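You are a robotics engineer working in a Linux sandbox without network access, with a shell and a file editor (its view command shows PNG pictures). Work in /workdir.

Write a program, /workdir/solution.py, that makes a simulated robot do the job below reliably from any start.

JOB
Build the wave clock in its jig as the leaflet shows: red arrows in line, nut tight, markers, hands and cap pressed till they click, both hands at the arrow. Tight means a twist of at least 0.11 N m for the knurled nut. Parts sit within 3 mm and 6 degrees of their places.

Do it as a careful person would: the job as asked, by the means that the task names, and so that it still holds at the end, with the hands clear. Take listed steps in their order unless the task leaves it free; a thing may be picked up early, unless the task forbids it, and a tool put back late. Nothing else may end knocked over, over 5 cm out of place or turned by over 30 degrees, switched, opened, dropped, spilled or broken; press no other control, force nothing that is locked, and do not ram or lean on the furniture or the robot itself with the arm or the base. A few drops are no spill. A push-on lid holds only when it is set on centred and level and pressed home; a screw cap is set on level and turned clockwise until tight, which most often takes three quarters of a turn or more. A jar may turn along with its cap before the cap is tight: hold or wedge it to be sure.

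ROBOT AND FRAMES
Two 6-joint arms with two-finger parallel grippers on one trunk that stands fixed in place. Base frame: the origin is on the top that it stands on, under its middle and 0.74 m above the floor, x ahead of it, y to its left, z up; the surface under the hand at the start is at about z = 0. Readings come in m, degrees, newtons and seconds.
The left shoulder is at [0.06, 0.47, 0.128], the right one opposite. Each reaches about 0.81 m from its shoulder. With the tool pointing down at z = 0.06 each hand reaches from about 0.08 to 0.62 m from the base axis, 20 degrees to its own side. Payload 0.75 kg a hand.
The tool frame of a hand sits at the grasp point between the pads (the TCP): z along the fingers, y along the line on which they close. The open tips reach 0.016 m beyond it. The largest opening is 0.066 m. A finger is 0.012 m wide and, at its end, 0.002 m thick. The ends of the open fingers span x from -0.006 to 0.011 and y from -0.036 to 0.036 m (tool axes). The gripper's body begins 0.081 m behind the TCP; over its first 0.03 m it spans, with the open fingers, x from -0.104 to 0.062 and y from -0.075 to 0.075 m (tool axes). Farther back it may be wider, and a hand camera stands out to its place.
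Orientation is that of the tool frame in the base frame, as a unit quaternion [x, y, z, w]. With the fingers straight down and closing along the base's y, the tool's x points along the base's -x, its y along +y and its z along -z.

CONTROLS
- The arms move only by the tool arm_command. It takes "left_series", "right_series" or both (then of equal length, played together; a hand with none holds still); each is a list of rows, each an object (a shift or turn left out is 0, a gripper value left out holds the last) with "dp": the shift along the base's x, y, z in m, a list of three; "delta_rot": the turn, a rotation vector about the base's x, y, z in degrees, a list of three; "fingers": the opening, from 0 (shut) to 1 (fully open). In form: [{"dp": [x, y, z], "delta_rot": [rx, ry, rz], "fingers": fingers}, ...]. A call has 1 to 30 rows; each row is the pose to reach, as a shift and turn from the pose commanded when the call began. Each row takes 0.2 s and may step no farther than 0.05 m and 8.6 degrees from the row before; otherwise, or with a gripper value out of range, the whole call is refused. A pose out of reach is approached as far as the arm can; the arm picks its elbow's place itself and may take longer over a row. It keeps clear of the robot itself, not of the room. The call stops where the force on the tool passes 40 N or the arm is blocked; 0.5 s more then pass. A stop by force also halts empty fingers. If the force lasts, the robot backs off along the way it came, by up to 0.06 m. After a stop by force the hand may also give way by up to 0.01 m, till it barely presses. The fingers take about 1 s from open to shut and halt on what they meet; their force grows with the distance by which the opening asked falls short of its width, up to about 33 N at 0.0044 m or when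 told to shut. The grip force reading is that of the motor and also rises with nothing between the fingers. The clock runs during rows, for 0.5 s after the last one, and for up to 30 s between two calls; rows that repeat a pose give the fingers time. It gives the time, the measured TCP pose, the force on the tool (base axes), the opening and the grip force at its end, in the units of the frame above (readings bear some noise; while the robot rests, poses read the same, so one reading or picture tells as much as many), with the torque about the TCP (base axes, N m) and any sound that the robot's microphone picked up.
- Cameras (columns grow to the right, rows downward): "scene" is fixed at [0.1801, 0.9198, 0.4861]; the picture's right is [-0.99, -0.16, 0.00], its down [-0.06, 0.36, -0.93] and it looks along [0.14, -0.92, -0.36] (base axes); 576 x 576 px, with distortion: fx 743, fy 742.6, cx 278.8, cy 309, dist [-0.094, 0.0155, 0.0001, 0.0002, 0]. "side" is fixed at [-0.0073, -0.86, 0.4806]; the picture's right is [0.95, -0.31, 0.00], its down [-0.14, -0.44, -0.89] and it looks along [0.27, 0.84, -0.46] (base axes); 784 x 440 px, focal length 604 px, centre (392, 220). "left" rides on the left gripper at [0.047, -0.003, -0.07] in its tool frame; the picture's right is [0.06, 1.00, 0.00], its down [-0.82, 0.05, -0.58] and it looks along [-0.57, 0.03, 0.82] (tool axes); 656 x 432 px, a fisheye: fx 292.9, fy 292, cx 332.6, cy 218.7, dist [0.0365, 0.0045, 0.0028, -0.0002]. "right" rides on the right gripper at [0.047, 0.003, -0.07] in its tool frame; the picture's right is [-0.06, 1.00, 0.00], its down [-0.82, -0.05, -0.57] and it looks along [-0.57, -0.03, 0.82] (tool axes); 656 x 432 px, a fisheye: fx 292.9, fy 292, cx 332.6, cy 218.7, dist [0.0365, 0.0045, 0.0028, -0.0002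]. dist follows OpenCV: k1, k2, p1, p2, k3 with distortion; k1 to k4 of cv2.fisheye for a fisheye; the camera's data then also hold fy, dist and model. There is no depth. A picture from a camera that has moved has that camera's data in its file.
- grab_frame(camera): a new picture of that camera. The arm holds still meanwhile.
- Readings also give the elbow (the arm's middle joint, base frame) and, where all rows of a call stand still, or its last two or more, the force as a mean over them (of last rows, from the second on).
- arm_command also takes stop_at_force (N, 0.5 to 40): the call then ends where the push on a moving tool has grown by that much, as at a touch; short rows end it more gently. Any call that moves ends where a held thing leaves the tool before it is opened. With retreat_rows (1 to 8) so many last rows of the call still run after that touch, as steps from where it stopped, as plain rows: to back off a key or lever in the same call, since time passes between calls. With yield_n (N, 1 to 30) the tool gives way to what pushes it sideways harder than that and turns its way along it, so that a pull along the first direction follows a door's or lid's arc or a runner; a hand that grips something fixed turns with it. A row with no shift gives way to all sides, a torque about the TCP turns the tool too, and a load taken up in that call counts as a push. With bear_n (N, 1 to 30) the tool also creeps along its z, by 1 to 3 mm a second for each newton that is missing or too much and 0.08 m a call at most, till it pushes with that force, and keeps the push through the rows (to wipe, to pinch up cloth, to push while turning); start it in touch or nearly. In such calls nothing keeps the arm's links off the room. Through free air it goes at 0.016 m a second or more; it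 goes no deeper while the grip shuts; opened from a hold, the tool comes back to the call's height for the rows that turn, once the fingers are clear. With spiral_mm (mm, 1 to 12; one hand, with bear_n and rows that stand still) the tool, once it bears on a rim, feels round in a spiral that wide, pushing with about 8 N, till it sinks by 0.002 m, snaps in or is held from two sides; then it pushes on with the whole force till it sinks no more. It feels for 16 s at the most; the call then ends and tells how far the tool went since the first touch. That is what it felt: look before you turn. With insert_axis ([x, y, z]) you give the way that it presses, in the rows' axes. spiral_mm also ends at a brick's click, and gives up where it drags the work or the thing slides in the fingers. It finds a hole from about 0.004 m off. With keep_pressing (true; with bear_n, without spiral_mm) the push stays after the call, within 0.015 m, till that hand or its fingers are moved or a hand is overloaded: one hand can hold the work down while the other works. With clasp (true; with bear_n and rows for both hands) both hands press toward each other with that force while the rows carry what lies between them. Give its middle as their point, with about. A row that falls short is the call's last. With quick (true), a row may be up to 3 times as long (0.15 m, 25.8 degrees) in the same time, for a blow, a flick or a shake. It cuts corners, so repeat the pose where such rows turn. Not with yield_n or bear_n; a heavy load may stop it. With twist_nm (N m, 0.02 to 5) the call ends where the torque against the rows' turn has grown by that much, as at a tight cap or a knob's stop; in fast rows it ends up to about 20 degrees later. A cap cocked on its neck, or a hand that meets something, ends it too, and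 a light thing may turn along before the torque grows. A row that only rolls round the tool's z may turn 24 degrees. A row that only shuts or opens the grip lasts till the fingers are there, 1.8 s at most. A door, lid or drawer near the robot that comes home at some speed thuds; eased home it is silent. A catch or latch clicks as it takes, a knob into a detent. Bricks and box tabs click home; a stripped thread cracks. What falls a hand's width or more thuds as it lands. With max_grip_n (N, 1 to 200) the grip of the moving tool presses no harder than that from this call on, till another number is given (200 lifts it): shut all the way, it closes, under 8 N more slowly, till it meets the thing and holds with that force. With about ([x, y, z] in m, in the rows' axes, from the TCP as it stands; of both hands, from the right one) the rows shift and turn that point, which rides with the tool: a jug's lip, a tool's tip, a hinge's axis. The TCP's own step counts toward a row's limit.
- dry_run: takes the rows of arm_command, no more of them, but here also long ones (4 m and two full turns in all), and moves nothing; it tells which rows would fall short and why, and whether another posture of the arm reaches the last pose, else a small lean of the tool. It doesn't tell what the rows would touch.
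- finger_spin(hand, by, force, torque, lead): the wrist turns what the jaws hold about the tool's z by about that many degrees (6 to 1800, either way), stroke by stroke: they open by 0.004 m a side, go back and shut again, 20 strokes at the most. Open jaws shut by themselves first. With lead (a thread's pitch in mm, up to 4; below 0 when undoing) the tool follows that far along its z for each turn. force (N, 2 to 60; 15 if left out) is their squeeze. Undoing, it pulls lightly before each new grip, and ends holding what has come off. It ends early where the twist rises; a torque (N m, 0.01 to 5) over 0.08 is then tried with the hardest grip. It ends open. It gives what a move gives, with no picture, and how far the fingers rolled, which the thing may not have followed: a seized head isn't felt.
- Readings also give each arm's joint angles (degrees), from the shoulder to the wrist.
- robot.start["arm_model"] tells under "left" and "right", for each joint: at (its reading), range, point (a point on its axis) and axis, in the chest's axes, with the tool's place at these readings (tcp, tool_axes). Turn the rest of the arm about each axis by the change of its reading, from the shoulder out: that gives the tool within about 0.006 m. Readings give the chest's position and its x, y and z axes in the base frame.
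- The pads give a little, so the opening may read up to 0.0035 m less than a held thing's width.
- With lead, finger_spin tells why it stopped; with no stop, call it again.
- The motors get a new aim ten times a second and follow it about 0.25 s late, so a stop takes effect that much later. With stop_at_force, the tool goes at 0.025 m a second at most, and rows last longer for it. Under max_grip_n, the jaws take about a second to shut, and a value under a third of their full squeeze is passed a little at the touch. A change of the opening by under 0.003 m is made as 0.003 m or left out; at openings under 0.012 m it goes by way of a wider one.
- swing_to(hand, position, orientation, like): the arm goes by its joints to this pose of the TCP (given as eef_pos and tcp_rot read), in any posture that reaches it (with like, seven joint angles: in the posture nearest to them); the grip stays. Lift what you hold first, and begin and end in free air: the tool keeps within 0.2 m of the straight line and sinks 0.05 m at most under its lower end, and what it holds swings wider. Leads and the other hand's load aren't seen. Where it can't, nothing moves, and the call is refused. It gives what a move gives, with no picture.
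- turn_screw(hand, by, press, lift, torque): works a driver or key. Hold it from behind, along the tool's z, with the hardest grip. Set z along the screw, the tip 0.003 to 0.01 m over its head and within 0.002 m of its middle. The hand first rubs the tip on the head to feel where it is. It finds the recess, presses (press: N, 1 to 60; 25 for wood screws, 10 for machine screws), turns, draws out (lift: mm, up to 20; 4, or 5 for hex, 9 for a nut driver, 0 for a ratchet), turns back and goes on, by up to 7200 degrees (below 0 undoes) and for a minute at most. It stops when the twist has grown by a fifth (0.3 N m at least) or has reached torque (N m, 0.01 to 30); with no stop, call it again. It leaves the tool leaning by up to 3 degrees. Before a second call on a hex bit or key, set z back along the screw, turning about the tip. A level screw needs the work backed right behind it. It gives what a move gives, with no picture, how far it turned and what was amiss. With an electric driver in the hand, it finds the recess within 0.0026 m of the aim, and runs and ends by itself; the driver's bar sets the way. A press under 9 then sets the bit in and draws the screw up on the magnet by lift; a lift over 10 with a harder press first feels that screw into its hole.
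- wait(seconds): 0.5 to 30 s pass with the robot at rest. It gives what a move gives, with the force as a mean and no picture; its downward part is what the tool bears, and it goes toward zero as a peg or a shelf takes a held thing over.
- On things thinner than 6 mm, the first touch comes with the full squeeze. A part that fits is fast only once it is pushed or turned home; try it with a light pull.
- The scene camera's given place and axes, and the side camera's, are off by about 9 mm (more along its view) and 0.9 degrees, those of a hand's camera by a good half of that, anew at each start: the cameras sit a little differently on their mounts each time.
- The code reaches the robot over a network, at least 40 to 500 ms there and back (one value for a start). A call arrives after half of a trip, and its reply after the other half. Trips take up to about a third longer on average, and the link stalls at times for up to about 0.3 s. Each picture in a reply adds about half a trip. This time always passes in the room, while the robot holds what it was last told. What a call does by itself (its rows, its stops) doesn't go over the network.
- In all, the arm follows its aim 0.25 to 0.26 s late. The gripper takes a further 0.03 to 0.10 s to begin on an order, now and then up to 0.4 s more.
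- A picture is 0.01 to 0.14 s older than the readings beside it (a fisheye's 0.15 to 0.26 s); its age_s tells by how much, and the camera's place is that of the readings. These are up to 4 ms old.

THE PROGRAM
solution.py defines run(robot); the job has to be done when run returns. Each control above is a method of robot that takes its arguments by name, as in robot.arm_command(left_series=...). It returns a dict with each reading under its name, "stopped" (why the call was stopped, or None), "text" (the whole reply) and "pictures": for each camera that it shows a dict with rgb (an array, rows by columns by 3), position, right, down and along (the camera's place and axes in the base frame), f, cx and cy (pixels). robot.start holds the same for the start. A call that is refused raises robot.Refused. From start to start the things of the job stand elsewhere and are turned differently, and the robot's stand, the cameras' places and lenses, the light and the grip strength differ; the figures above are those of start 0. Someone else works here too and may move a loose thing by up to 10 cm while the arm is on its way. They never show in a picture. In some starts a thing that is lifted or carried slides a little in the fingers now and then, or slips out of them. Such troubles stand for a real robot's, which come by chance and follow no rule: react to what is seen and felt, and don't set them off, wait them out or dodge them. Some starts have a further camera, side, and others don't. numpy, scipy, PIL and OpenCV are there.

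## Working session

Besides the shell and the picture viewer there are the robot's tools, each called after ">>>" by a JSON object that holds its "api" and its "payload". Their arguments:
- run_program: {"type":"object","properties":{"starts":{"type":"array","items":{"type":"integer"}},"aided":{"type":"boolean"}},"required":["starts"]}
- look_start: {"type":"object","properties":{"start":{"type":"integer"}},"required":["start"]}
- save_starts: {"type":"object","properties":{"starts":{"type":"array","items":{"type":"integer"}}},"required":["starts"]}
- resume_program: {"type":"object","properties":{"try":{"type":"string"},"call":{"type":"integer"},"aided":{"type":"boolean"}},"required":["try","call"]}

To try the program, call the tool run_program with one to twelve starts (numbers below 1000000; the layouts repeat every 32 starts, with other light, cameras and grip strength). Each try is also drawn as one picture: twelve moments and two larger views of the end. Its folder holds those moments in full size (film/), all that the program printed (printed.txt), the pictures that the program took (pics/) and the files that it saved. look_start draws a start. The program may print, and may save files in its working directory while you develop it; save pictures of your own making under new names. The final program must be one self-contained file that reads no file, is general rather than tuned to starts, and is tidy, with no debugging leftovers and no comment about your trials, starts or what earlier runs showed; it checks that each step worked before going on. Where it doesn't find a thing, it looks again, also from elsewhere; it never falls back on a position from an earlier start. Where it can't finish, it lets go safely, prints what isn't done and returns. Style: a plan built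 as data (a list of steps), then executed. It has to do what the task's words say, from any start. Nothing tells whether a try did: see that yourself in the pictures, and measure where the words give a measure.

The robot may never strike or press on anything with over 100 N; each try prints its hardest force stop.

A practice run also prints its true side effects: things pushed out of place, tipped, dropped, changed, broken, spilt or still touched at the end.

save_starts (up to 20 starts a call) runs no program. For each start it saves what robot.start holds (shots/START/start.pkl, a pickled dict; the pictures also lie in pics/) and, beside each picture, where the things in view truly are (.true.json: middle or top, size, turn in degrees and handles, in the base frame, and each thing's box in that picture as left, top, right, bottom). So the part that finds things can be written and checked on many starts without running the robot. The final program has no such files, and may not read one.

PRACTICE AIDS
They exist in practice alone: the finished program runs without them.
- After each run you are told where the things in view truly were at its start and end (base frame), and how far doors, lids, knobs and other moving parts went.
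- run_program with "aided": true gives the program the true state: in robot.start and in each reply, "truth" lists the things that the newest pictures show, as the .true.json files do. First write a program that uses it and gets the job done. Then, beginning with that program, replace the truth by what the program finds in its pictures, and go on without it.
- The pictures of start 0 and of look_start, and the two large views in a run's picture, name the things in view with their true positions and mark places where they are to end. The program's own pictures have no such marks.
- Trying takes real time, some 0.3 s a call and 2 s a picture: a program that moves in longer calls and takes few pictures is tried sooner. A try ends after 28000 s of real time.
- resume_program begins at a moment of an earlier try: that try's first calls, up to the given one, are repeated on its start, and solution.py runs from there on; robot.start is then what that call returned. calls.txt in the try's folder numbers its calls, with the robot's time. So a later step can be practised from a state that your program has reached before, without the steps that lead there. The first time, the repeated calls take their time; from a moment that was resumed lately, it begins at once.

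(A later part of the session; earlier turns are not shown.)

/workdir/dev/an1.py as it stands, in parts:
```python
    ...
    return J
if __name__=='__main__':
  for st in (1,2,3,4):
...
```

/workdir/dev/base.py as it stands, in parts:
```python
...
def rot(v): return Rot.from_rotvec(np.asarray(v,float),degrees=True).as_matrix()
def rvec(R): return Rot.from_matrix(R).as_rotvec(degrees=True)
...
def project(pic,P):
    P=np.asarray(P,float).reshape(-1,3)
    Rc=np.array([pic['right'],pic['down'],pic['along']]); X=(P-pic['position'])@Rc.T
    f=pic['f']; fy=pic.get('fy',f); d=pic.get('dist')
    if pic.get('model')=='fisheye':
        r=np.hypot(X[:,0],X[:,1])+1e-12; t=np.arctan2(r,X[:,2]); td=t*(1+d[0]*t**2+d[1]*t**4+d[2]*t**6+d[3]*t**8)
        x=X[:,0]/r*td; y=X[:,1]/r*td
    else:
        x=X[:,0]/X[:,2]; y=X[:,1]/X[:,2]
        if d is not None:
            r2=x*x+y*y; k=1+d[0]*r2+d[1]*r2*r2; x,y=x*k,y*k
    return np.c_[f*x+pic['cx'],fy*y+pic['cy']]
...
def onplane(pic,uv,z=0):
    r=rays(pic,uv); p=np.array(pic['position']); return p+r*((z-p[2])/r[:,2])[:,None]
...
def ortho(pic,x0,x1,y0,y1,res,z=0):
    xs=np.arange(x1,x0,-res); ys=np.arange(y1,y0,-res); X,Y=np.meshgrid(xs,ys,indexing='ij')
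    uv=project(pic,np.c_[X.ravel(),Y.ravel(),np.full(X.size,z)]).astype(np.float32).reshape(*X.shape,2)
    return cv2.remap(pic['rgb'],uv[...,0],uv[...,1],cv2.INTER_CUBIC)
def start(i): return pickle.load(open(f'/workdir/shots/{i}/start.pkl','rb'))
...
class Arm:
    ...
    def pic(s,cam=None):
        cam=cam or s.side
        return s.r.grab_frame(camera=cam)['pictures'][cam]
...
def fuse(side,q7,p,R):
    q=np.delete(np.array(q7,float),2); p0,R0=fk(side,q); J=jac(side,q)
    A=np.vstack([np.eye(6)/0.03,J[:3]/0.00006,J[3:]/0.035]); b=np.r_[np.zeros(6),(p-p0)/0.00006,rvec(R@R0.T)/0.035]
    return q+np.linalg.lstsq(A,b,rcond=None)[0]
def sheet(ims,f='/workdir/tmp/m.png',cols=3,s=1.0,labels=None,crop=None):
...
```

View /workdir/tmp/m.png

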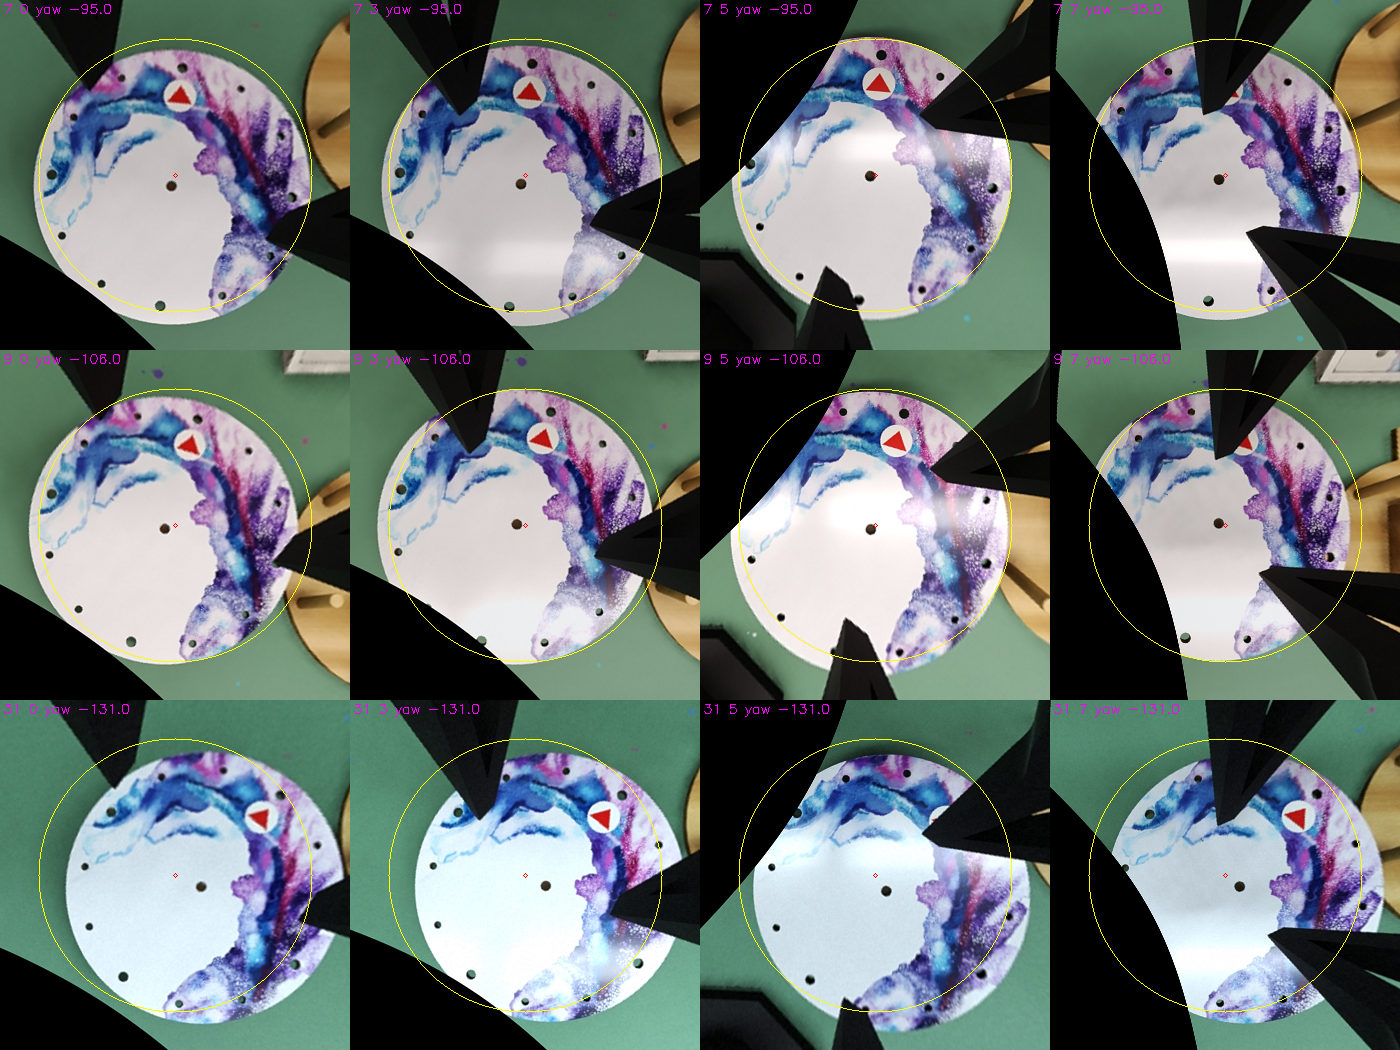

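```bash
cd /workdir/dev; cat > cal1.py <<'EOF'
from base import *
from scipy.optimize import least_squares
def moved(pic,x):
    d=dict(pic); Rm=rot(x[3:6]); d['position']=pic['position']+np.array(x[:3])/1000
    for k in ('right','down','along'): d[k]=Rm@pic[k]
    return d
def samp(img,uv):
    uv=uv.astype(np.float32); return cv2.remap(img,uv[...,0],uv[...,1],cv2.INTER_LINEAR,borderMode=cv2.BORDER_CONSTANT)
def fingermask(logs):
    m=np.max([cv2.GaussianBlur(l['pic']['rgb'],(0,0),1).max(2) for l in logs],axis=0)
    return cv2.erode((m>85).astype(np.uint8),np.ones((7,7)))
def edges(pic,ch,mask,P,Pout,L):
    uv=project(pic,P); n=project(pic,Pout)-uv; n/=np.linalg.norm(n,axis=1)[:,None]
    return uv,n
def search(ch,mask,uv,n,L):
    s=np.arange(-L,L+.1,.5); g=uv[:,None]+n[:,None]*s[None,:,None]
    v=samp(ch,g); ok=samp(mask.astype(np.float32),g).min(1)>0.99
    d=v[:,2:]-v[:,:-2]; k=d[:,1:-1].argmax(1)+1; i=np.arange(len(k)); a,b,c=d[i,k-1],d[i,k],d[i,k+1]
    off=s[k+1]+0.5*np.clip(0.5*(a-c)/(a-2*b+c-1e-6),-1,1)
    return uv+n*off[:,None],b,ok
def circ(c,r,z,n):
    a=np.arange(n)*2*np.pi/n; return np.c_[c[0]+r*np.cos(a),c[1]+r*np.sin(a),np.full(n,z)]
def normals(pic,c,r,z,n):
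    P=circ(c,r,z,n); uv=project(pic,P); t=np.roll(uv,-1,0)-np.roll(uv,1,0); nn=np.c_[t[:,1],-t[:,0]]; nn/=np.linalg.norm(nn,axis=1)[:,None]
    o=project(pic,circ(c,r*1.01,z,n))-uv; nn*=np.sign((nn*o).sum(1))[:,None]; return P,uv,nn
def fitdial(pic,mask,c,yaw,G):
    rgb=cv2.GaussianBlur(pic['rgb'].astype(np.float32),(0,0),0.7); lum=rgb.max(2)
    green=(rgb[...,1]-0.5*(rgb[...,0]+rgb[...,2]))/(rgb.mean(2)+20)*200
    x=np.zeros(6)
    for it,L in enumerate((30,15,6,4,3,3,2.5)):
        p=moved(pic,x); obs=[]
        P,uv,n=normals(p,c,0.11,0.046,120); near=((p['position']-P)[:,:2]*(P[:,:2]-c[:2])).sum(1)>0
        t,b,ok=search(green if it<3 else -lum,mask,uv,n,L); ok&=(b>5)&~near; obs.append((P[ok],t[ok],n[ok],np.full(ok.sum(),-1)))
        if it>=3:
          for k in range(13):
            a=np.radians(yaw+90+30*k); h=c[:2]+(k<12)*G[0]*np.array([np.cos(a),np.sin(a)])
            r=G[1] if k==12 else G[2] if k%3==0 else G[3]
            P,uv,n=normals(p,h,r,0.046,16); t,b,ok=search(lum,mask,uv,n,L); ok&=b>8; obs.append((P[ok],t[ok],n[ok],np.full(ok.sum(),k)))
        P,t,n,ids=map(np.concatenate,zip(*obs))
        f=lambda x: np.r_[((project(moved(pic,x),P)-t)*n).sum(1),x[:3]/(10 if it<3 else 50),x[3:]/(3 if it<3 else 20)]
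        x=least_squares(f,x,loss='cauchy',f_scale=max(0.4,L/8)).x
    r=f(x)[:-6]
    return x,r,ids,P,t
if __name__=='__main__':
  res={}
  for st in (7,9,31):
    log,slog=pickle.load(open(f'../runs/006_start{st}/log.pkl','rb'))
    T=[t for t in json.load(open(f'../shots/{st}/pics/000_scene.true.json'))['things'] if 'dial' in t['name']][0]
    mask=fingermask([l for l in log if l['side']=='left' and l['w']>0.06])
    Q=[]
    for l in log:
        if l['tag']!='dial': continue
        x,r,ids,P,t=fitdial(l['pic'],mask,np.array(T['centre']),T['yaw'],[0.097,0.0043,0.004,0.003])
        p=moved(l['pic'],x); X=onplane(p,t,0.046)[:,:2]-T['centre'][:2]
        for k in np.unique(ids):
            m=(ids==k)&(abs(r)<1)
            if k>=0 and m.sum()>11:
                s=np.linalg.lstsq(np.c_[2*X[m],np.ones(m.sum())],(X[m]**2).sum(1),rcond=None)[0]; Q.append((k,np.hypot(*s[:2]),np.sqrt(s[2]+s[:2]@s[:2])))
        Rm=rot(x[3:]); tcp=p['position']+Rm@(l['p']-l['pic']['position'])
        print(st,np.delete(l['q'],2).round(0),'dtcp',((tcp-l['p'])*1000).round(1),'drot',x[3:].round(2),'in tool',(l['R'].T@x[3:]).round(2),'res %.2f n %d'%(np.median(abs(r)),len(np.unique(ids))))
    Q=np.array(Q); print('R',np.median(Q[Q[:,0]<12,1]),'rc',np.median(Q[Q[:,0]==12,2]),'rl',np.median(Q[(Q[:,0]<12)&(Q[:,0]%3==0),2]),'rs',np.median(Q[Q[:,0]%3!=0,2]))
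EOF
python3 cal1.py
```

```text
7 [ 40. -25. 117.   0.  88.   0.] dtcp [ 5.3 -5.1  1.1] drot [ 0.66 -0.89  0.55] in tool [-1.08 -0.25 -0.54] res 0.33 n 14
7 [ 36. -19. 121.   1.  78. -65.] dtcp [ 0.3 -6.6  1.1] drot [ 0.92 -0.95  0.4 ] in tool [-0.78  1.07 -0.39] res 0.35 n 11
7 [ 45. -19. 121.  -1.  78.  65.] dtcp [ 5.1 -0.1 -0.7] drot [ 0.48 -1.42  0.41] in tool [ 0.02 -1.49 -0.42] res 0.44 n 11
7 [ 40.   1. 106.   0.  93.   0.] dtcp [ 5.4 -4.5 -1.9] drot [ 0.61 -0.87  0.36] in tool [-0.84 -0.27 -0.69] res 0.38 n 11
7 [ 40. -36. 138.   0.  64.  -0.] dtcp [ 3.5 -4.2  2.7] drot [ 0.44 -0.94  0.42] in tool [-1.02 -0.44 -0.16] res 0.37 n 11
7 [ 37.   5. 104.   0.  92. -93.] dtcp [-1.8 -5.2 -1.9] drot [ 0.65 -0.83  0.34] in tool [-0.23  0.85 -0.67] res 0.45 n 11
7 [  39.  -12.  125.    0.   68. -122.] dtcp [-3.7 -2.3 -0.1] drot [ 0.22 -1.12  0.35] in tool [-0.18  1.12 -0.37] res 0.41 n 9
7 [ 39. -13. 128.   1.  65. -31.] dtcp [ 2.1 -5.5  0.5] drot [ 0.51 -1.1   0.29] in tool [-1.21  0.11 -0.29] res 0.36 n 9
7 [ 41.  -4. 121.  -1.  73.  30.] dtcp [ 5.6 -2.1 -0.6] drot [ 0.52 -1.21  0.23] in tool [-0.69 -1.05 -0.43] res 0.35 n 9
7 [ 47. -36. 139.  -3.  58. 108.] dtcp [2.7 1.9 0.8] drot [ 0.54 -0.91  0.39] in tool [ 0.52 -1.   -0.05] res 0.42 n 10
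R 0.09677189960998872 rc 0.0041635176716044355 rl 0.004027628379606695 rs 0.003000133243472103
9 [ 39. -21. 114.   0.  87.  -0.] dtcp [-5.  -4.6  4.9] drot [-1.02 -1.86  0.85] in tool [-0.38 -2.09 -0.84] res 0.37 n 13
9 [ 35. -15. 117.   1.  78. -65.] dtcp [-2.8 -1.3  4.8] drot [-0.84 -2.13  0.79] in tool [-2.24 -0.5  -0.77] res 0.36 n 12
9 [ 44. -15. 118.  -1.  77.  64.] dtcp [-4.1 -7.8  4.7] drot [-1.62 -1.53  0.82] in tool [ 2.04 -0.87 -0.85] res 0.35 n 13
9 [ 39.   4. 101.   0.  94.   0.] dtcp [-3.7 -5.   2.1] drot [-0.93 -1.58  0.78] in tool [-0.   -1.82 -0.83] res 0.42 n 11
9 [ 39. -32. 135.   0.  62.  -0.] dtcp [-6.9 -4.   6.2] drot [-1.18 -1.87  0.86] in tool [-0.48 -2.2  -0.76] res 0.40 n 12
9 [ 36.   8.  99.   0.  93. -92.] dtcp [-0.7 -1.8  0.2] drot [-1.01 -2.11  0.63] in tool [-2.28  0.29 -0.74] res 0.50 n 10
9 [  38.   -8.  121.    1.   69. -122.] dtcp [-0.2 -2.   2.8] drot [-1.24 -2.21  0.73] in tool [-1.96  1.61 -0.72] res 0.50 n 10
9 [ 39.  -9. 124.   0.  65. -31.] dtcp [-4.5 -2.8  4.1] drot [-1.2  -1.94  0.77] in tool [-1.4  -1.81 -0.75] res 0.35 n 9
9 [ 40.  -0. 116.  -1.  74.  30.] dtcp [-4.2 -6.   2.8] drot [-1.42 -1.94  0.61] in tool [ 1.15 -2.1  -0.65] res 0.31 n 10
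9 [ 45. -31. 136.  -3.  56. 107.] dtcp [-4.2 -7.3  8.1] drot [-2.25 -1.44  0.5 ] in tool [ 2.38  1.05 -0.77] res 0.40 n 13
R 0.09670960750842864 rc 0.004155585178220422 rl 0.004043109725457662 rs 0.002967767119843304
31 [ 35. -21. 113.   0.  88.  -0.] dtcp [ 4.5 10.9  5. ] drot [ 3.49 -1.22 -0.12] in tool [-3.55  1.03  0.14] res 0.42 n 13
31 [ 31. -14. 117.   1.  78. -65.] dtcp [9.3 7.5 4.5] drot [ 3.22 -1.22 -0.65] in tool [-0.9   3.33  0.63] res 0.34 n 13
31 [ 40. -14. 117.  -1.  78.  65.] dtcp [-1.1  7.9  3.4] drot [ 3.03 -1.43 -0.69] in tool [-2.16 -2.57  0.68] res 0.44 n 12
31 [ 36.   5. 101.  -0.  94.   0.] dtcp [6.4 9.9 7.1] drot [ 3.24 -1.04 -0.95] in tool [-3.37  1.04 -0.2 ] res 0.23 n 13
31 [ 35. -31. 135.   0.  61.  -0.] dtcp [ 3.3 11.5  3.1] drot [ 2.99 -0.94 -0.71] in tool [-2.69  0.98  1.46] res 0.31 n 13
31 [ 33.   9.  99.   0.  93. -92.] dtcp [11.6  3.5  1.8] drot [ 2.94 -0.91 -0.91] in tool [ 0.95  3.06 -0.21] res 0.44 n 11
31 [  34.   -8.  121.    1.   68. -122.] dtcp [9.8 0.1 2.3] drot [ 2.7  -0.53 -1.21] in tool [2.27 1.62 1.12] res 0.53 n 10
31 [ 35.  -8. 124.   0.  65. -30.] dtcp [7.9 9.6 4.2] drot [ 2.82 -0.8  -1.34] in tool [-1.9   2.25  1.31] res 0.35 n 10
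31 [ 36.  -0. 116.  -0.  74.  30.] dtcp [1.7 9.8 5.1] drot [ 2.93 -1.41 -1.38] in tool [-3.22 -1.19  0.8 ] res 0.41 n 9
31 [ 42. -30. 135.  -3.  56. 108.] dtcp [-2.6  3.4  2. ] drot [ 2.58 -0.91 -0.83] in tool [-0.34 -2.31  1.64] res 0.42 n 12
R 0.09670225753189081 rc 0.0041387748236049755 rl 0.003943084935195099 rs 0.002935784198241021
```

```bash
cd /workdir/dev; cat > cal2.py <<'EOF'
from cal1 import *
def campose(l,th):
    q=fuse(l['side'],l['q'],l['p'],l['R']); pic=l['pic']
    p0,R0=fk(l['side'],q); t=R0.T@(pic['position']-p0); C=R0.T@np.array([pic['right'],pic['down'],pic['along']]).T
    return q,t,C
if __name__=='__main__':
  for st in (7,9,31):
    log,slog=pickle.load(open(f'../runs/006_start{st}/log.pkl','rb'))
    T=[t for t in json.load(open(f'../shots/{st}/pics/000_scene.true.json'))['things'] if 'dial' in t['name']][0]
    mask=fingermask([l for l in log if l['side']=='left' and l['w']>0.06]); c=np.array(T['centre'])
    for side in SH:
        Z=[campose(l,0) for l in log if l['side']==side]
        tn=np.mean([z[1] for z in Z],0); Cn=Rot.from_matrix([z[2] for z in Z]).mean().as_matrix()
        if st==7: print(side,'nominal',tn*1000,np.std([z[1] for z in Z],0)*1000,rvec(Cn),Cn.T)
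        if side=='left': TN,CN=tn,Cn
    data=[]
    for l in log:
        if l['tag']!='dial': continue
        x,r,ids,P,t=fitdial(l['pic'],mask,c,T['yaw'],[0.0968,0.0042,0.004,0.003])
        p=moved(l['pic'],x); 
        data.append((l,campose(l,0)[0],ids,t,p))
    def cam(l,q,z,dv):
        p,R=fk('left',q+z[:6]); d=dict(l['pic']); d['position']=p+R@(TN+z[6:9]/1000)+dv[:3]/1000; C=rot(dv[3:])@R@rot(z[9:12])@CN
        d['right'],d['down'],d['along']=C.T; d['f']*=1+z[15]/100; d['fy']*=1+z[15]/100; d['cx']+=z[16]; d['cy']+=z[17]; return d
    def f(z,show=False):
        out=[]
        for i,(l,q,ids,t,_) in enumerate(data):
            d=cam(l,q,z,z[23+6*i:29+6*i]); X=onplane(d,t,0.046); dist=np.linalg.norm(X-d['position'],axis=1)
            a=np.radians(T['yaw']+z[14]+90+30*ids); h=c[:2]+z[12:14]/1000+(((ids>=0)&(ids<12))*(0.0968+z[18]/1000))[:,None]*np.c_[np.cos(a),np.sin(a)]
            r=np.where(ids<0,0.11,np.where(ids==12,0.0042+z[19]/1000,np.where(ids%3==0,0.004+z[20]/1000,0.003+z[21]/1000)))
            e=(np.linalg.norm(X[:,:2]-h,axis=1)-r)/dist*293-z[22]*np.where(ids<0,1,-1); out.append(e/0.3)
            if show: print('  ',q.round(0),'dev',z[23+6*i:29+6*i].round(2),'rim %.2f holes %.2f'%(np.median(abs(e[ids<0])),np.median(abs(e[ids>=0]))))
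        return np.r_[np.concatenate(out),z[:6]/3,z[6:9]/5,z[9:12]/1,z[12:15]/0.3,z[15]/1,z[16:18]/3,z[18:22],z[22],(z[23:].reshape(-1,6)/[.3,.3,.3,.1,.1,.1]).ravel()]
    z=np.zeros(23+6*len(data)); z=least_squares(f,z,loss='soft_l1',max_nfev=25).x; f(z,True)
    print(st,'dq',z[:6].round(2),'he',z[6:12].round(2),'dial',z[12:15].round(2),'intr',z[15:18].round(2),'geo',z[18:23].round(2))
EOF
python3 cal2.py
```

```text
left nominal [ 47.6488  -2.5287 -70.2257] [0.5921 0.5515 0.3144] [-28.1105 -26.4229  83.5638] [[ 0.061   0.9981 -0.0003]
 [-0.8165  0.0498 -0.5751]
 [-0.5741  0.0353  0.8181]]
right nominal [ 47.5499   2.8038 -70.3893] [0.3945 0.2574 0.3127] [-26.9128 -28.5196  90.1495] [[-0.0587  0.9983 -0.0003]
 [-0.8165 -0.0482 -0.5754]
 [-0.5744 -0.0336  0.8179]]
   [ 40. -25. 117.   0.  88.   0.] dev [-1.32  0.1   0.75  0.06 -0.02 -0.09] rim 0.20 holes 0.16
   [ 35. -19. 121.   1.  78. -65.] dev [ 0.13 -0.25  0.41 -0.02 -0.01 -0.01] rim 0.17 holes 0.15
   [ 45. -19. 121.  -1.  78.  65.] dev [-0.27 -0.32  0.15  0.   -0.04  0.04] rim 0.13 holes 0.13
   [ 40.   1. 106.   0.  93.   0.] dev [ 0.1   0.16 -0.1  -0.02  0.12 -0.03] rim 0.20 holes 0.14
   [ 40. -36. 138.   0.  64.  -0.] dev [-0.3  -0.05  0.16 -0.09 -0.07 -0.02] rim 0.16 holes 0.14
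   [ 37.   4. 104.   0.  92. -93.] dev [-0.07 -0.28 -0.06  0.08 -0.    0.01] rim 0.16 holes 0.16
   [  39.  -12.  125.    1.   68. -122.] dev [-0.05  0.36 -0.69 -0.16 -0.03 -0.23] rim 0.22 holes 0.17
   [ 39. -13. 128.   1.  65. -31.] dev [ 0.26  0.15 -0.23  0.08  0.    0.09] rim 0.22 holes 0.15
   [ 41.  -4. 121.  -1.  73.  30.] dev [ 0.12 -0.03 -0.23  0.01  0.04  0.18] rim 0.23 holes 0.15
   [ 47. -36. 139.  -3.  58. 108.] dev [ 0.11  0.22 -0.1   0.02 -0.1   0.07] rim 0.17 holes 0.18
7 dq [ 0.85 -0.05  0.37 -1.17 -0.82  0.55] he [-4.87 -0.45 -1.38  0.08 -0.26 -0.04] dial [ 0.25 -0.08 -0.88] intr [ 0.1  -0.71  0.76] geo [-0.52  0.3   0.4   0.38  0.54]
   [ 39. -21. 114.   0.  87.  -0.] dev [-1.12  0.57  0.78  0.11 -0.03  0.06] rim 0.13 holes 0.18
   [ 35. -15. 117.   1.  78. -65.] dev [ 0.16  0.25  0.09 -0.05  0.01 -0.11] rim 0.20 holes 0.14
   [ 44. -15. 118.  -1.  77.  64.] dev [-0.16 -0.02  0.23 -0.03 -0.05  0.26] rim 0.13 holes 0.17
   [ 39.   4. 101.  -0.  94.   0.] dev [ 0.07 -0.02  0.01  0.08  0.13 -0.2 ] rim 0.17 holes 0.15
   [ 39. -32. 135.   0.  62.  -0.] dev [-0.42 -0.08  0.03  0.01 -0.1   0.01] rim 0.19 holes 0.15
   [ 36.   8.  99.   0.  93. -92.] dev [-0.   -0.06 -0.69  0.07  0.09 -0.21] rim 0.19 holes 0.19
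   [  38.   -8.  121.    1.   69. -122.] dev [-0.14  0.06 -0.75 -0.12 -0.12 -0.05] rim 0.19 holes 0.17
   [ 39.  -9. 124.   1.  65. -31.] dev [ 0.24 -0.58 -0.21 -0.03  0.05  0.12] rim 0.25 holes 0.14
   [ 40.  -1. 117.  -1.  74.  30.] dev [ 0.16 -0.1  -0.59 -0.   -0.    0.03] rim 0.18 holes 0.15
   [ 45. -31. 136.  -3.  56. 107.] dev [-0.03  0.29  0.59  0.   -0.13  0.08] rim 0.14 holes 0.18
9 dq [ 0.23 -0.14  0.3  -0.17 -2.64  0.71] he [ 2.89 -2.01 -5.11  0.23  0.24 -0.02] dial [ 7.14 -0.25 -0.23] intr [ 0.26 -1.61 -0.3 ] geo [-0.47  0.3   0.45  0.41  0.6 ]
   [ 35. -21. 113.   0.  87.  -0.] dev [-0.78  0.08  0.41  0.1   0.04 -0.02] rim 0.13 holes 0.18
   [ 31. -14. 117.   1.  78. -65.] dev [-0.12 -0.11 -0.68  0.01 -0.15 -0.03] rim 0.12 holes 0.16
   [ 40. -14. 117.  -1.  78.  65.] dev [-0.07 -0.08  0.02 -0.01 -0.03  0.02] rim 0.09 holes 0.17
   [ 36.   5. 101.  -0.  94.   0.] dev [ 0.09 -0.3   0.67 -0.04  0.05  0.06] rim 0.19 holes 0.11
   [ 35. -31. 135.   0.  61.  -0.] dev [-0.65  0.22 -1.87 -0.04 -0.13  0.02] rim 0.13 holes 0.16
   [ 33.   9.  99.   0.  93. -92.] dev [ 0.66 -0.4   0.87 -0.05  0.01 -0.08] rim 0.12 holes 0.15
   [  34.   -8.  121.    1.   68. -122.] dev [ 0.07 -0.06 -0.14  0.02  0.04 -0.06] rim 0.20 holes 0.18
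   [ 35.  -8. 124.   0.  65. -30.] dev [ 0.1   0.05 -0.48  0.04 -0.01  0.03] rim 0.20 holes 0.16
   [ 36.  -0. 116.  -0.  74.  30.] dev [ 0.61 -0.08  0.13 -0.03  0.04  0.12] rim 0.15 holes 0.12
   [ 42. -30. 135.  -3.  56. 108.] dev [ 0.35  0.3  -0.7   0.02 -0.04  0.03] rim 0.13 holes 0.16
31 dq [ 1.12  0.37 -0.3  -3.06  0.95  0.51] he [ 3.71  5.26 -3.84  0.14 -0.23 -0.18] dial [-1.98  0.53 -0.22] intr [ 0.2  -2.04  0.67] geo [-0.48  0.3   0.37  0.38  0.6 ]
```

```bash
cd /workdir/dev; python3 - <<'EOF'
from cal2 import *
for side in SH:
    Z=[]
    for i in range(32):
        s=start(i); l=dict(side=side,q=s[side+'_joint angles'],p=np.array(s[side+'_eef_pos']),R=Rot.from_quat(s[side+'_tcp_rot']).as_matrix(),pic=s['pictures'][side]); Z.append(campose(l,0))
    print(side,np.mean([z[1] for z in Z],0)*1000,np.std([z[1] for z in Z],0)*1000,Rot.from_matrix([z[2] for z in Z]).mean().as_matrix().T)
log,slog=pickle.load(open(f'../runs/006_start7/log.pkl','rb'))
print([(log[i]['w']) for i in range(18,29)])
g=lambda im:(255*(im/255.)**0.5).astype(np.uint8)
sheet([g(log[i]['pic']['rgb']) for i in (19,20,22,25,26,28)],cols=3,s=2.5,crop=(235,130,435,330))
EOF
```

```text
left [ 47.2565  -2.9129 -70.1436] [0.7036 0.558  0.7005] [[ 0.0603  0.9982 -0.0001]
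 [-0.8163  0.0493 -0.5756]
 [-0.5745  0.0348  0.8178]]
right [ 47.3962   2.8758 -70.278 ] [0.2996 0.2683 0.2286] [[-0.0603  0.9982 -0.0002]
 [-0.8164 -0.0495 -0.5754]
 [-0.5744 -0.0345  0.8179]]
[0.0659, 0.04, 0.0198, 0.0099, 0.0, 0.0, 0.0659, 0.04, 0.0198, 0.0099, 0.0]
```

View /workdir/tmp/m.png

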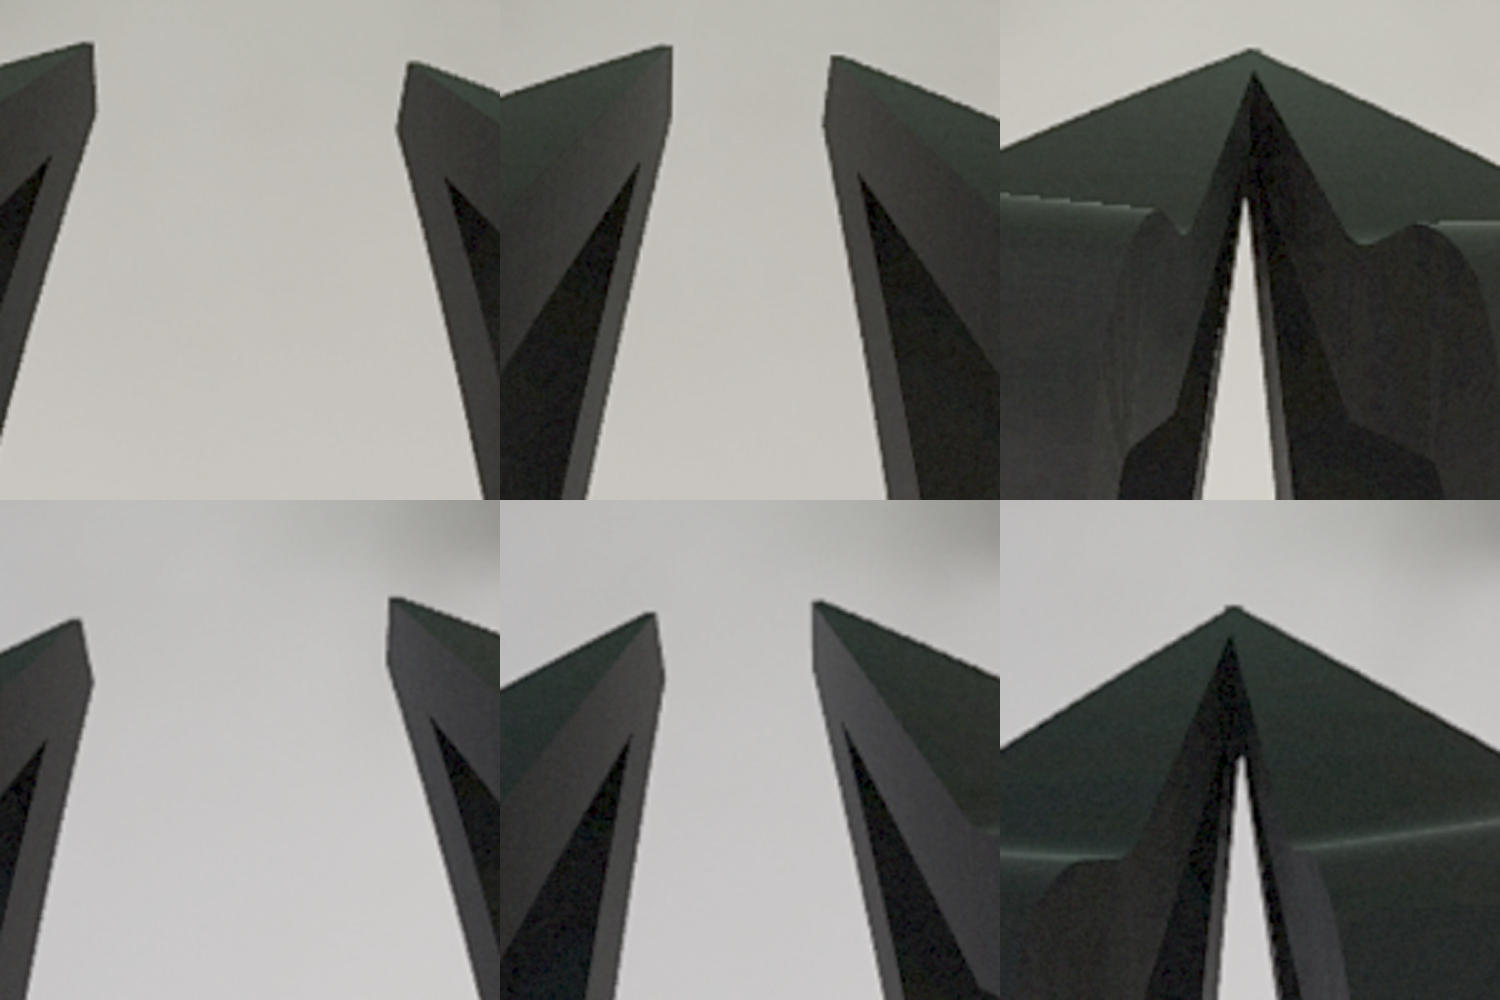

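```bash
cd /workdir/dev
cat > fing.py <<'EOF'
from cal2 import *
NOM={}
for side,s in (('left',1),('right',-1)):
    C=np.array([[0.0603*s,0.9982,0],[-0.8164,0.0494*s,-0.5755],[-0.5744,0.0346*s,0.8179]]).T
    NOM[side]=(np.array([0.0474,-0.0029*s,-0.0703]),Rot.from_matrix(C).as_matrix())
def toolcam(side,pic,h):
    t,C=NOM[side]; d=dict(pic); d['position']=t+h[:3]/1000; d['right'],d['down'],d['along']=(rot(h[3:])@C).T; return d
def lin(rgb): return (rgb.astype(np.float32)/255)**2.2
def fedges(g,w):
    A,B,C,D,A2=np.reshape(g,(5,3))/1000; P=[];T=[]
    for s in (1,-1):
        m=np.array([1,s,1]); o=np.array([0,s*w/2,0])
        for a,b,us,sg in ((A,B,np.linspace(.2,.8,7),1),(B,D,np.linspace(.08,1,14),1),(A2,C,np.linspace(.12,1,12),-1)):
            P.append((a+np.outer(us,b-a))*m+o); T.append(np.tile((b-a)*m*sg*s,(len(us),1)))
    return np.vstack(P),np.vstack(T)
def fmeas(side,pic,w,h,g,L,ch):
    P,T=fedges(g,w); d=toolcam(side,pic,h); uv=project(d,P); t=project(d,P+T*1e-2)-uv; t/=np.linalg.norm(t,axis=1)[:,None]; n=np.c_[-t[:,1],t[:,0]]
    tgt,b,ok=search(ch,np.ones(ch.shape,np.uint8),uv,n,L); return tgt,n,b
G0=np.array([6,0,16, -6,0,16, 13,14,-10, -12,1,-10, 6,1,16.]).ravel()
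if __name__=='__main__':
    data=[]
    for st in (7,9,31):
        log,slog=pickle.load(open(f'../runs/006_start{st}/log.pkl','rb'))
        for side in SH: data.append((side,[(l['pic'],l['w']) for l in log if l['side']==side and l['tag']=='fing' and l['w']>0.005]))
    for i in range(32):
        for side in SH:
            if (i,side) not in ((6,'left'),(10,'left')): data.append((side,[(start(i)['pictures'][side],0.066)]))
    g=G0.copy(); H=np.zeros((len(data),6))
    for it,L in enumerate((25,15,10,6,4,3,2,2)):
        M=[]
        for k,(side,pics) in enumerate(data):
            m=[]
            for pic,w in pics:
                v=cv2.GaussianBlur(lin(pic['rgb']).mean(2),(0,0),0.6)
                m.append(fmeas(side,pic,w,H[k],g,L,v if it>4 else np.log(v+0.01)))
            M.append(m)
        def res(k,h,g):
            side,pics=data[k]; return np.concatenate([((project(toolcam(side,pic,h),fedges(g,w)[0])-t)*n).sum(1) for (pic,w),(t,n,b) in zip(pics,M[k])])
        for gn in range(4):
            N=15+6*len(data); A=np.zeros((N,N)); b=np.zeros(N); allr=[]
            for k in range(len(data)):
                r=res(k,H[k],g); J=np.array([(res(k,H[k],g+e*1e-3)-r)/1e-3 for e in np.eye(15)]+[(res(k,H[k]+e*1e-3,g)-r)/1e-3 for e in np.eye(6)]).T
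                wt=1/(1+(r/max(.3,L/6))**2)/0.3**2; ix=np.r_[np.arange(15),15+6*k+np.arange(6)]; A[np.ix_(ix,ix)]+=J.T@(J*wt[:,None]); b[ix]-=J.T@(wt*r); allr.append(r)
            pr=np.r_[1/np.array([3,3,3,3,3,3,3,5,.01,5,3,.01,3,3,.01])**2,np.tile(1/np.array([3,3,3,.3,.3,.3])**2,len(data))]
            dx=np.linalg.solve(A+np.diag(pr),b-pr*np.r_[g-G0,H.ravel()]); g+=dx[:15]; H+=dx[15:].reshape(-1,6)
        print(L,np.median(abs(np.concatenate(allr))).round(3),g.round(2))
    print(H[:6].round(2)); print(H.mean(0),H.std(0),H.min(0),H.max(0))
    side,pics=data[0]; ims=[]
    for pic,w in pics[:3]:
        im=cv2.resize(pic['rgb'],None,fx=2,fy=2)
        for u in project(toolcam(side,pic,H[0]),fedges(g,w)[0]): cv2.circle(im,tuple(((u+.25)*2).round().astype(int)),1,(255,0,0))
        ims.append(im[250:600,380:960])
    sheet(ims)
EOF
python3 fing.py
```

```text
25 0.454 [  1.08  -0.17  31.17  -3.84   0.54  27.1   16.97  19.69 -10.02 -15.37   3.33  -9.98  11.72   6.9   15.98]
15 0.202 [ 12.15  -1.68  29.29  -2.52   0.25  19.78  13.74  14.61 -10.   -13.33   3.43 -10.     8.67   2.94  16.  ]
10 0.207 [-29.33   5.9   -0.46  -3.58   0.67  12.45  13.94  14.78 -10.   -12.1    3.06 -10.     8.83   2.93  16.  ]
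6 0.193 [ 12.72  -1.55  20.14  -4.19   0.68  12.12  13.07  14.11 -10.   -12.07   2.86 -10.     7.87   2.48  16.  ]
4 0.168 [-11.32   2.92   4.91  -0.84  -0.19  19.88  13.43  13.95 -10.   -11.95   2.93 -10.     8.23   2.37  16.  ]
3 0.179 [  3.88  -1.15  29.25   4.87  -2.05  35.05  13.22  13.36 -10.   -11.71   2.47 -10.     7.91   2.31  16.  ]
2 0.23 [  2.86  -0.21  23.22   4.83  -2.06  36.15  13.35  13.61 -10.   -11.93   2.55 -10.     8.09   2.39  16.  ]
2 0.238 [  2.56   0.08  20.34   4.78  -2.03  36.3   13.33  13.67 -10.   -11.85   2.52 -10.     8.09   2.42  16.  ]
[[-5.37  0.08  1.43  0.09 -0.2   0.05]
 [ 0.85  1.14  2.82 -0.26  0.34  0.56]
 [ 0.96 -1.94 -1.34 -0.09  0.27 -0.11]
 [ 6.28 -0.83 -6.36  0.65 -0.12  0.23]
 [ 2.95  5.43 -1.65 -0.07 -0.04 -0.17]
 [-5.22  0.15  1.61  0.13  0.1   0.23]]
[-0.1442 -0.1643 -0.3462 -0.1364 -0.005   0.1488] [3.8896 2.5021 6.1015 0.3264 0.2633 0.5371] [ -6.7038  -5.5651 -22.6739  -1.1655  -0.6502  -0.6625] [10.6181  6.3608 15.1807  0.6548  0.5213  2.562 ]
```

View /workdir/tmp/m.png

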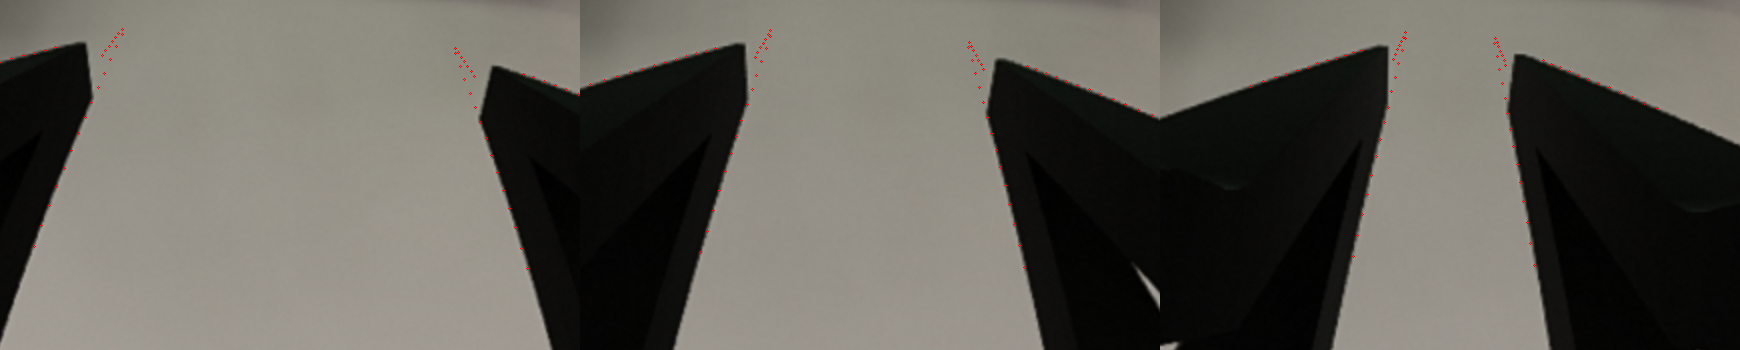

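```bash
cd /workdir/dev; sed -i 's/^G0=.*/G0=np.array([6,0,16, -4.5,0,16, 13.3,13.7,-10, -11.9,2.5,-10, 6,1,16.]).ravel()/; s/pr=np.r_\[1\/np.array(\[3,3,3,3,3,3,3,5,.01,5,3,.01,3,3,.01\])/pr=np.r_[1\/(np.array([1,1,.001,1,1,.001,1,1,.001,1,1,.001,.001,1,.001])*(1 if it>2 else .001))/; s/range(32):/range(0):/; s/(25,15,10,6,4,3,2,2)/(25,15,10,6,4,3,2,2,2)/' fing.py; python3 fing.py | tail -12
```

```text
4 0.132 [  5.98   0.13  16.    -3.62   0.08  16.    11.25  13.21 -10.   -13.     2.72 -10.     6.     1.57  16.  ]
3 0.146 [  6.17  -0.12  16.    -3.96  -0.22  16.    11.26  13.17 -10.   -13.3    2.45 -10.     6.     1.74  16.  ]
2 0.133 [  6.05  -0.12  16.    -3.96  -0.22  16.    11.26  13.19 -10.   -13.28   2.44 -10.     6.     1.76  16.  ]
2 0.135 [  6.    -0.12  16.    -3.96  -0.21  16.    11.26  13.19 -10.   -13.28   2.44 -10.     6.     1.75  16.  ]
2 0.136 [  5.99  -0.12  16.    -3.96  -0.21  16.    11.26  13.19 -10.   -13.26   2.43 -10.     6.     1.75  16.  ]
[[-7.16 -0.16  0.34 -0.09 -0.27 -0.01]
 [-0.83  1.37  1.69 -0.14  0.19  0.62]
 [-0.74 -1.84 -2.47 -0.08  0.16 -0.03]
 [ 4.67 -0.67 -7.54  0.77 -0.26  0.24]
 [ 1.35  5.12 -2.61 -0.23 -0.26 -0.25]
 [-7.01  0.22  0.34  0.18  0.09  0.22]]
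[-1.62    0.6726 -1.7075  0.0692 -0.0587  0.1315] [4.2721 2.2112 3.0373 0.3391 0.2081 0.2758] [-7.1574 -1.8446 -7.5415 -0.2325 -0.2691 -0.2547] [4.6658 5.1237 1.687  0.7731 0.1943 0.6221]
```

View /workdir/tmp/m.png

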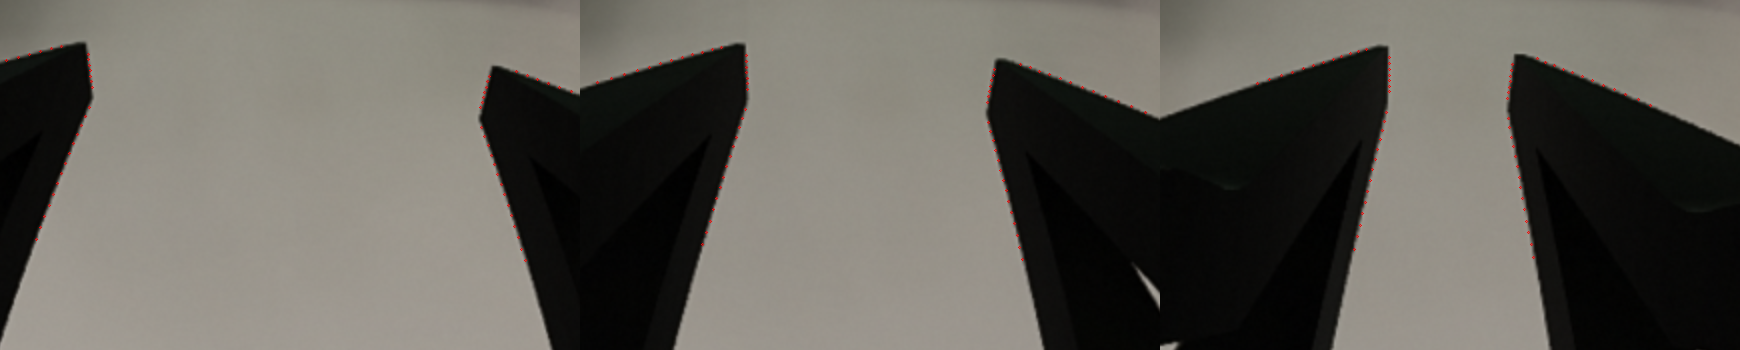

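```bash
cd /workdir/dev; cat > geo1.py <<'EOF'
from fing import *
def calibrated(l,dq,he):
    side=l['side']; pic=l['pic']; t,C=NOM[side]
    R=Rot.from_matrix(np.array([pic['right'],pic['down'],pic['along']]).T@C.T).as_matrix(); p=pic['position']-R@t
    q=ik(side,p,R); p,R=fk(side,q+dq); d=dict(pic); d['position']=p+R@(t+np.array(he[:3])/1000); d['right'],d['down'],d['along']=(R@rot(he[3:])@C).T
    return d
def grid(o,x1,y1,res,step=0.01,x0=0,y0=0):
    o=o.copy()
    for k in range(-40,41):
        r=int(round((x1-x0-k*step)/res)); c=int(round((y1-y0-k*step)/res))
        if 0<=r<o.shape[0]: o[r,::4]=(255,255,255) if k%5 else (255,0,0)
        if 0<=c<o.shape[1]: o[::4,c]=(255,255,255) if k%5 else (255,0,0)
    return o
if __name__=='__main__':
    log,slog=pickle.load(open(f'../runs/006_start7/log.pkl','rb'))
    dq=np.array([0.85,-0.05,0.37,-1.17,-0.82,0.55]); he=[-4.65,-0.1,-1.3,0.08,-0.26,-0.04]
    c=(0.345,0.05); ims=[]
    for i,z in ((11,0.006),(14,0.006),(12,0.006),(11,0.03),(14,0.03),(12,0.03)):
        p=calibrated(log[i],dq,he); ims.append(grid(ortho(p,c[0]-.125,c[0]+.165,c[1]-.13,c[1]+.13,0.0005,z),c[0]+.165,c[1]+.13,0.0005,0.01,*c))
    sheet(ims)
EOF
python3 geo1.py
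```

```text
(no output)
```

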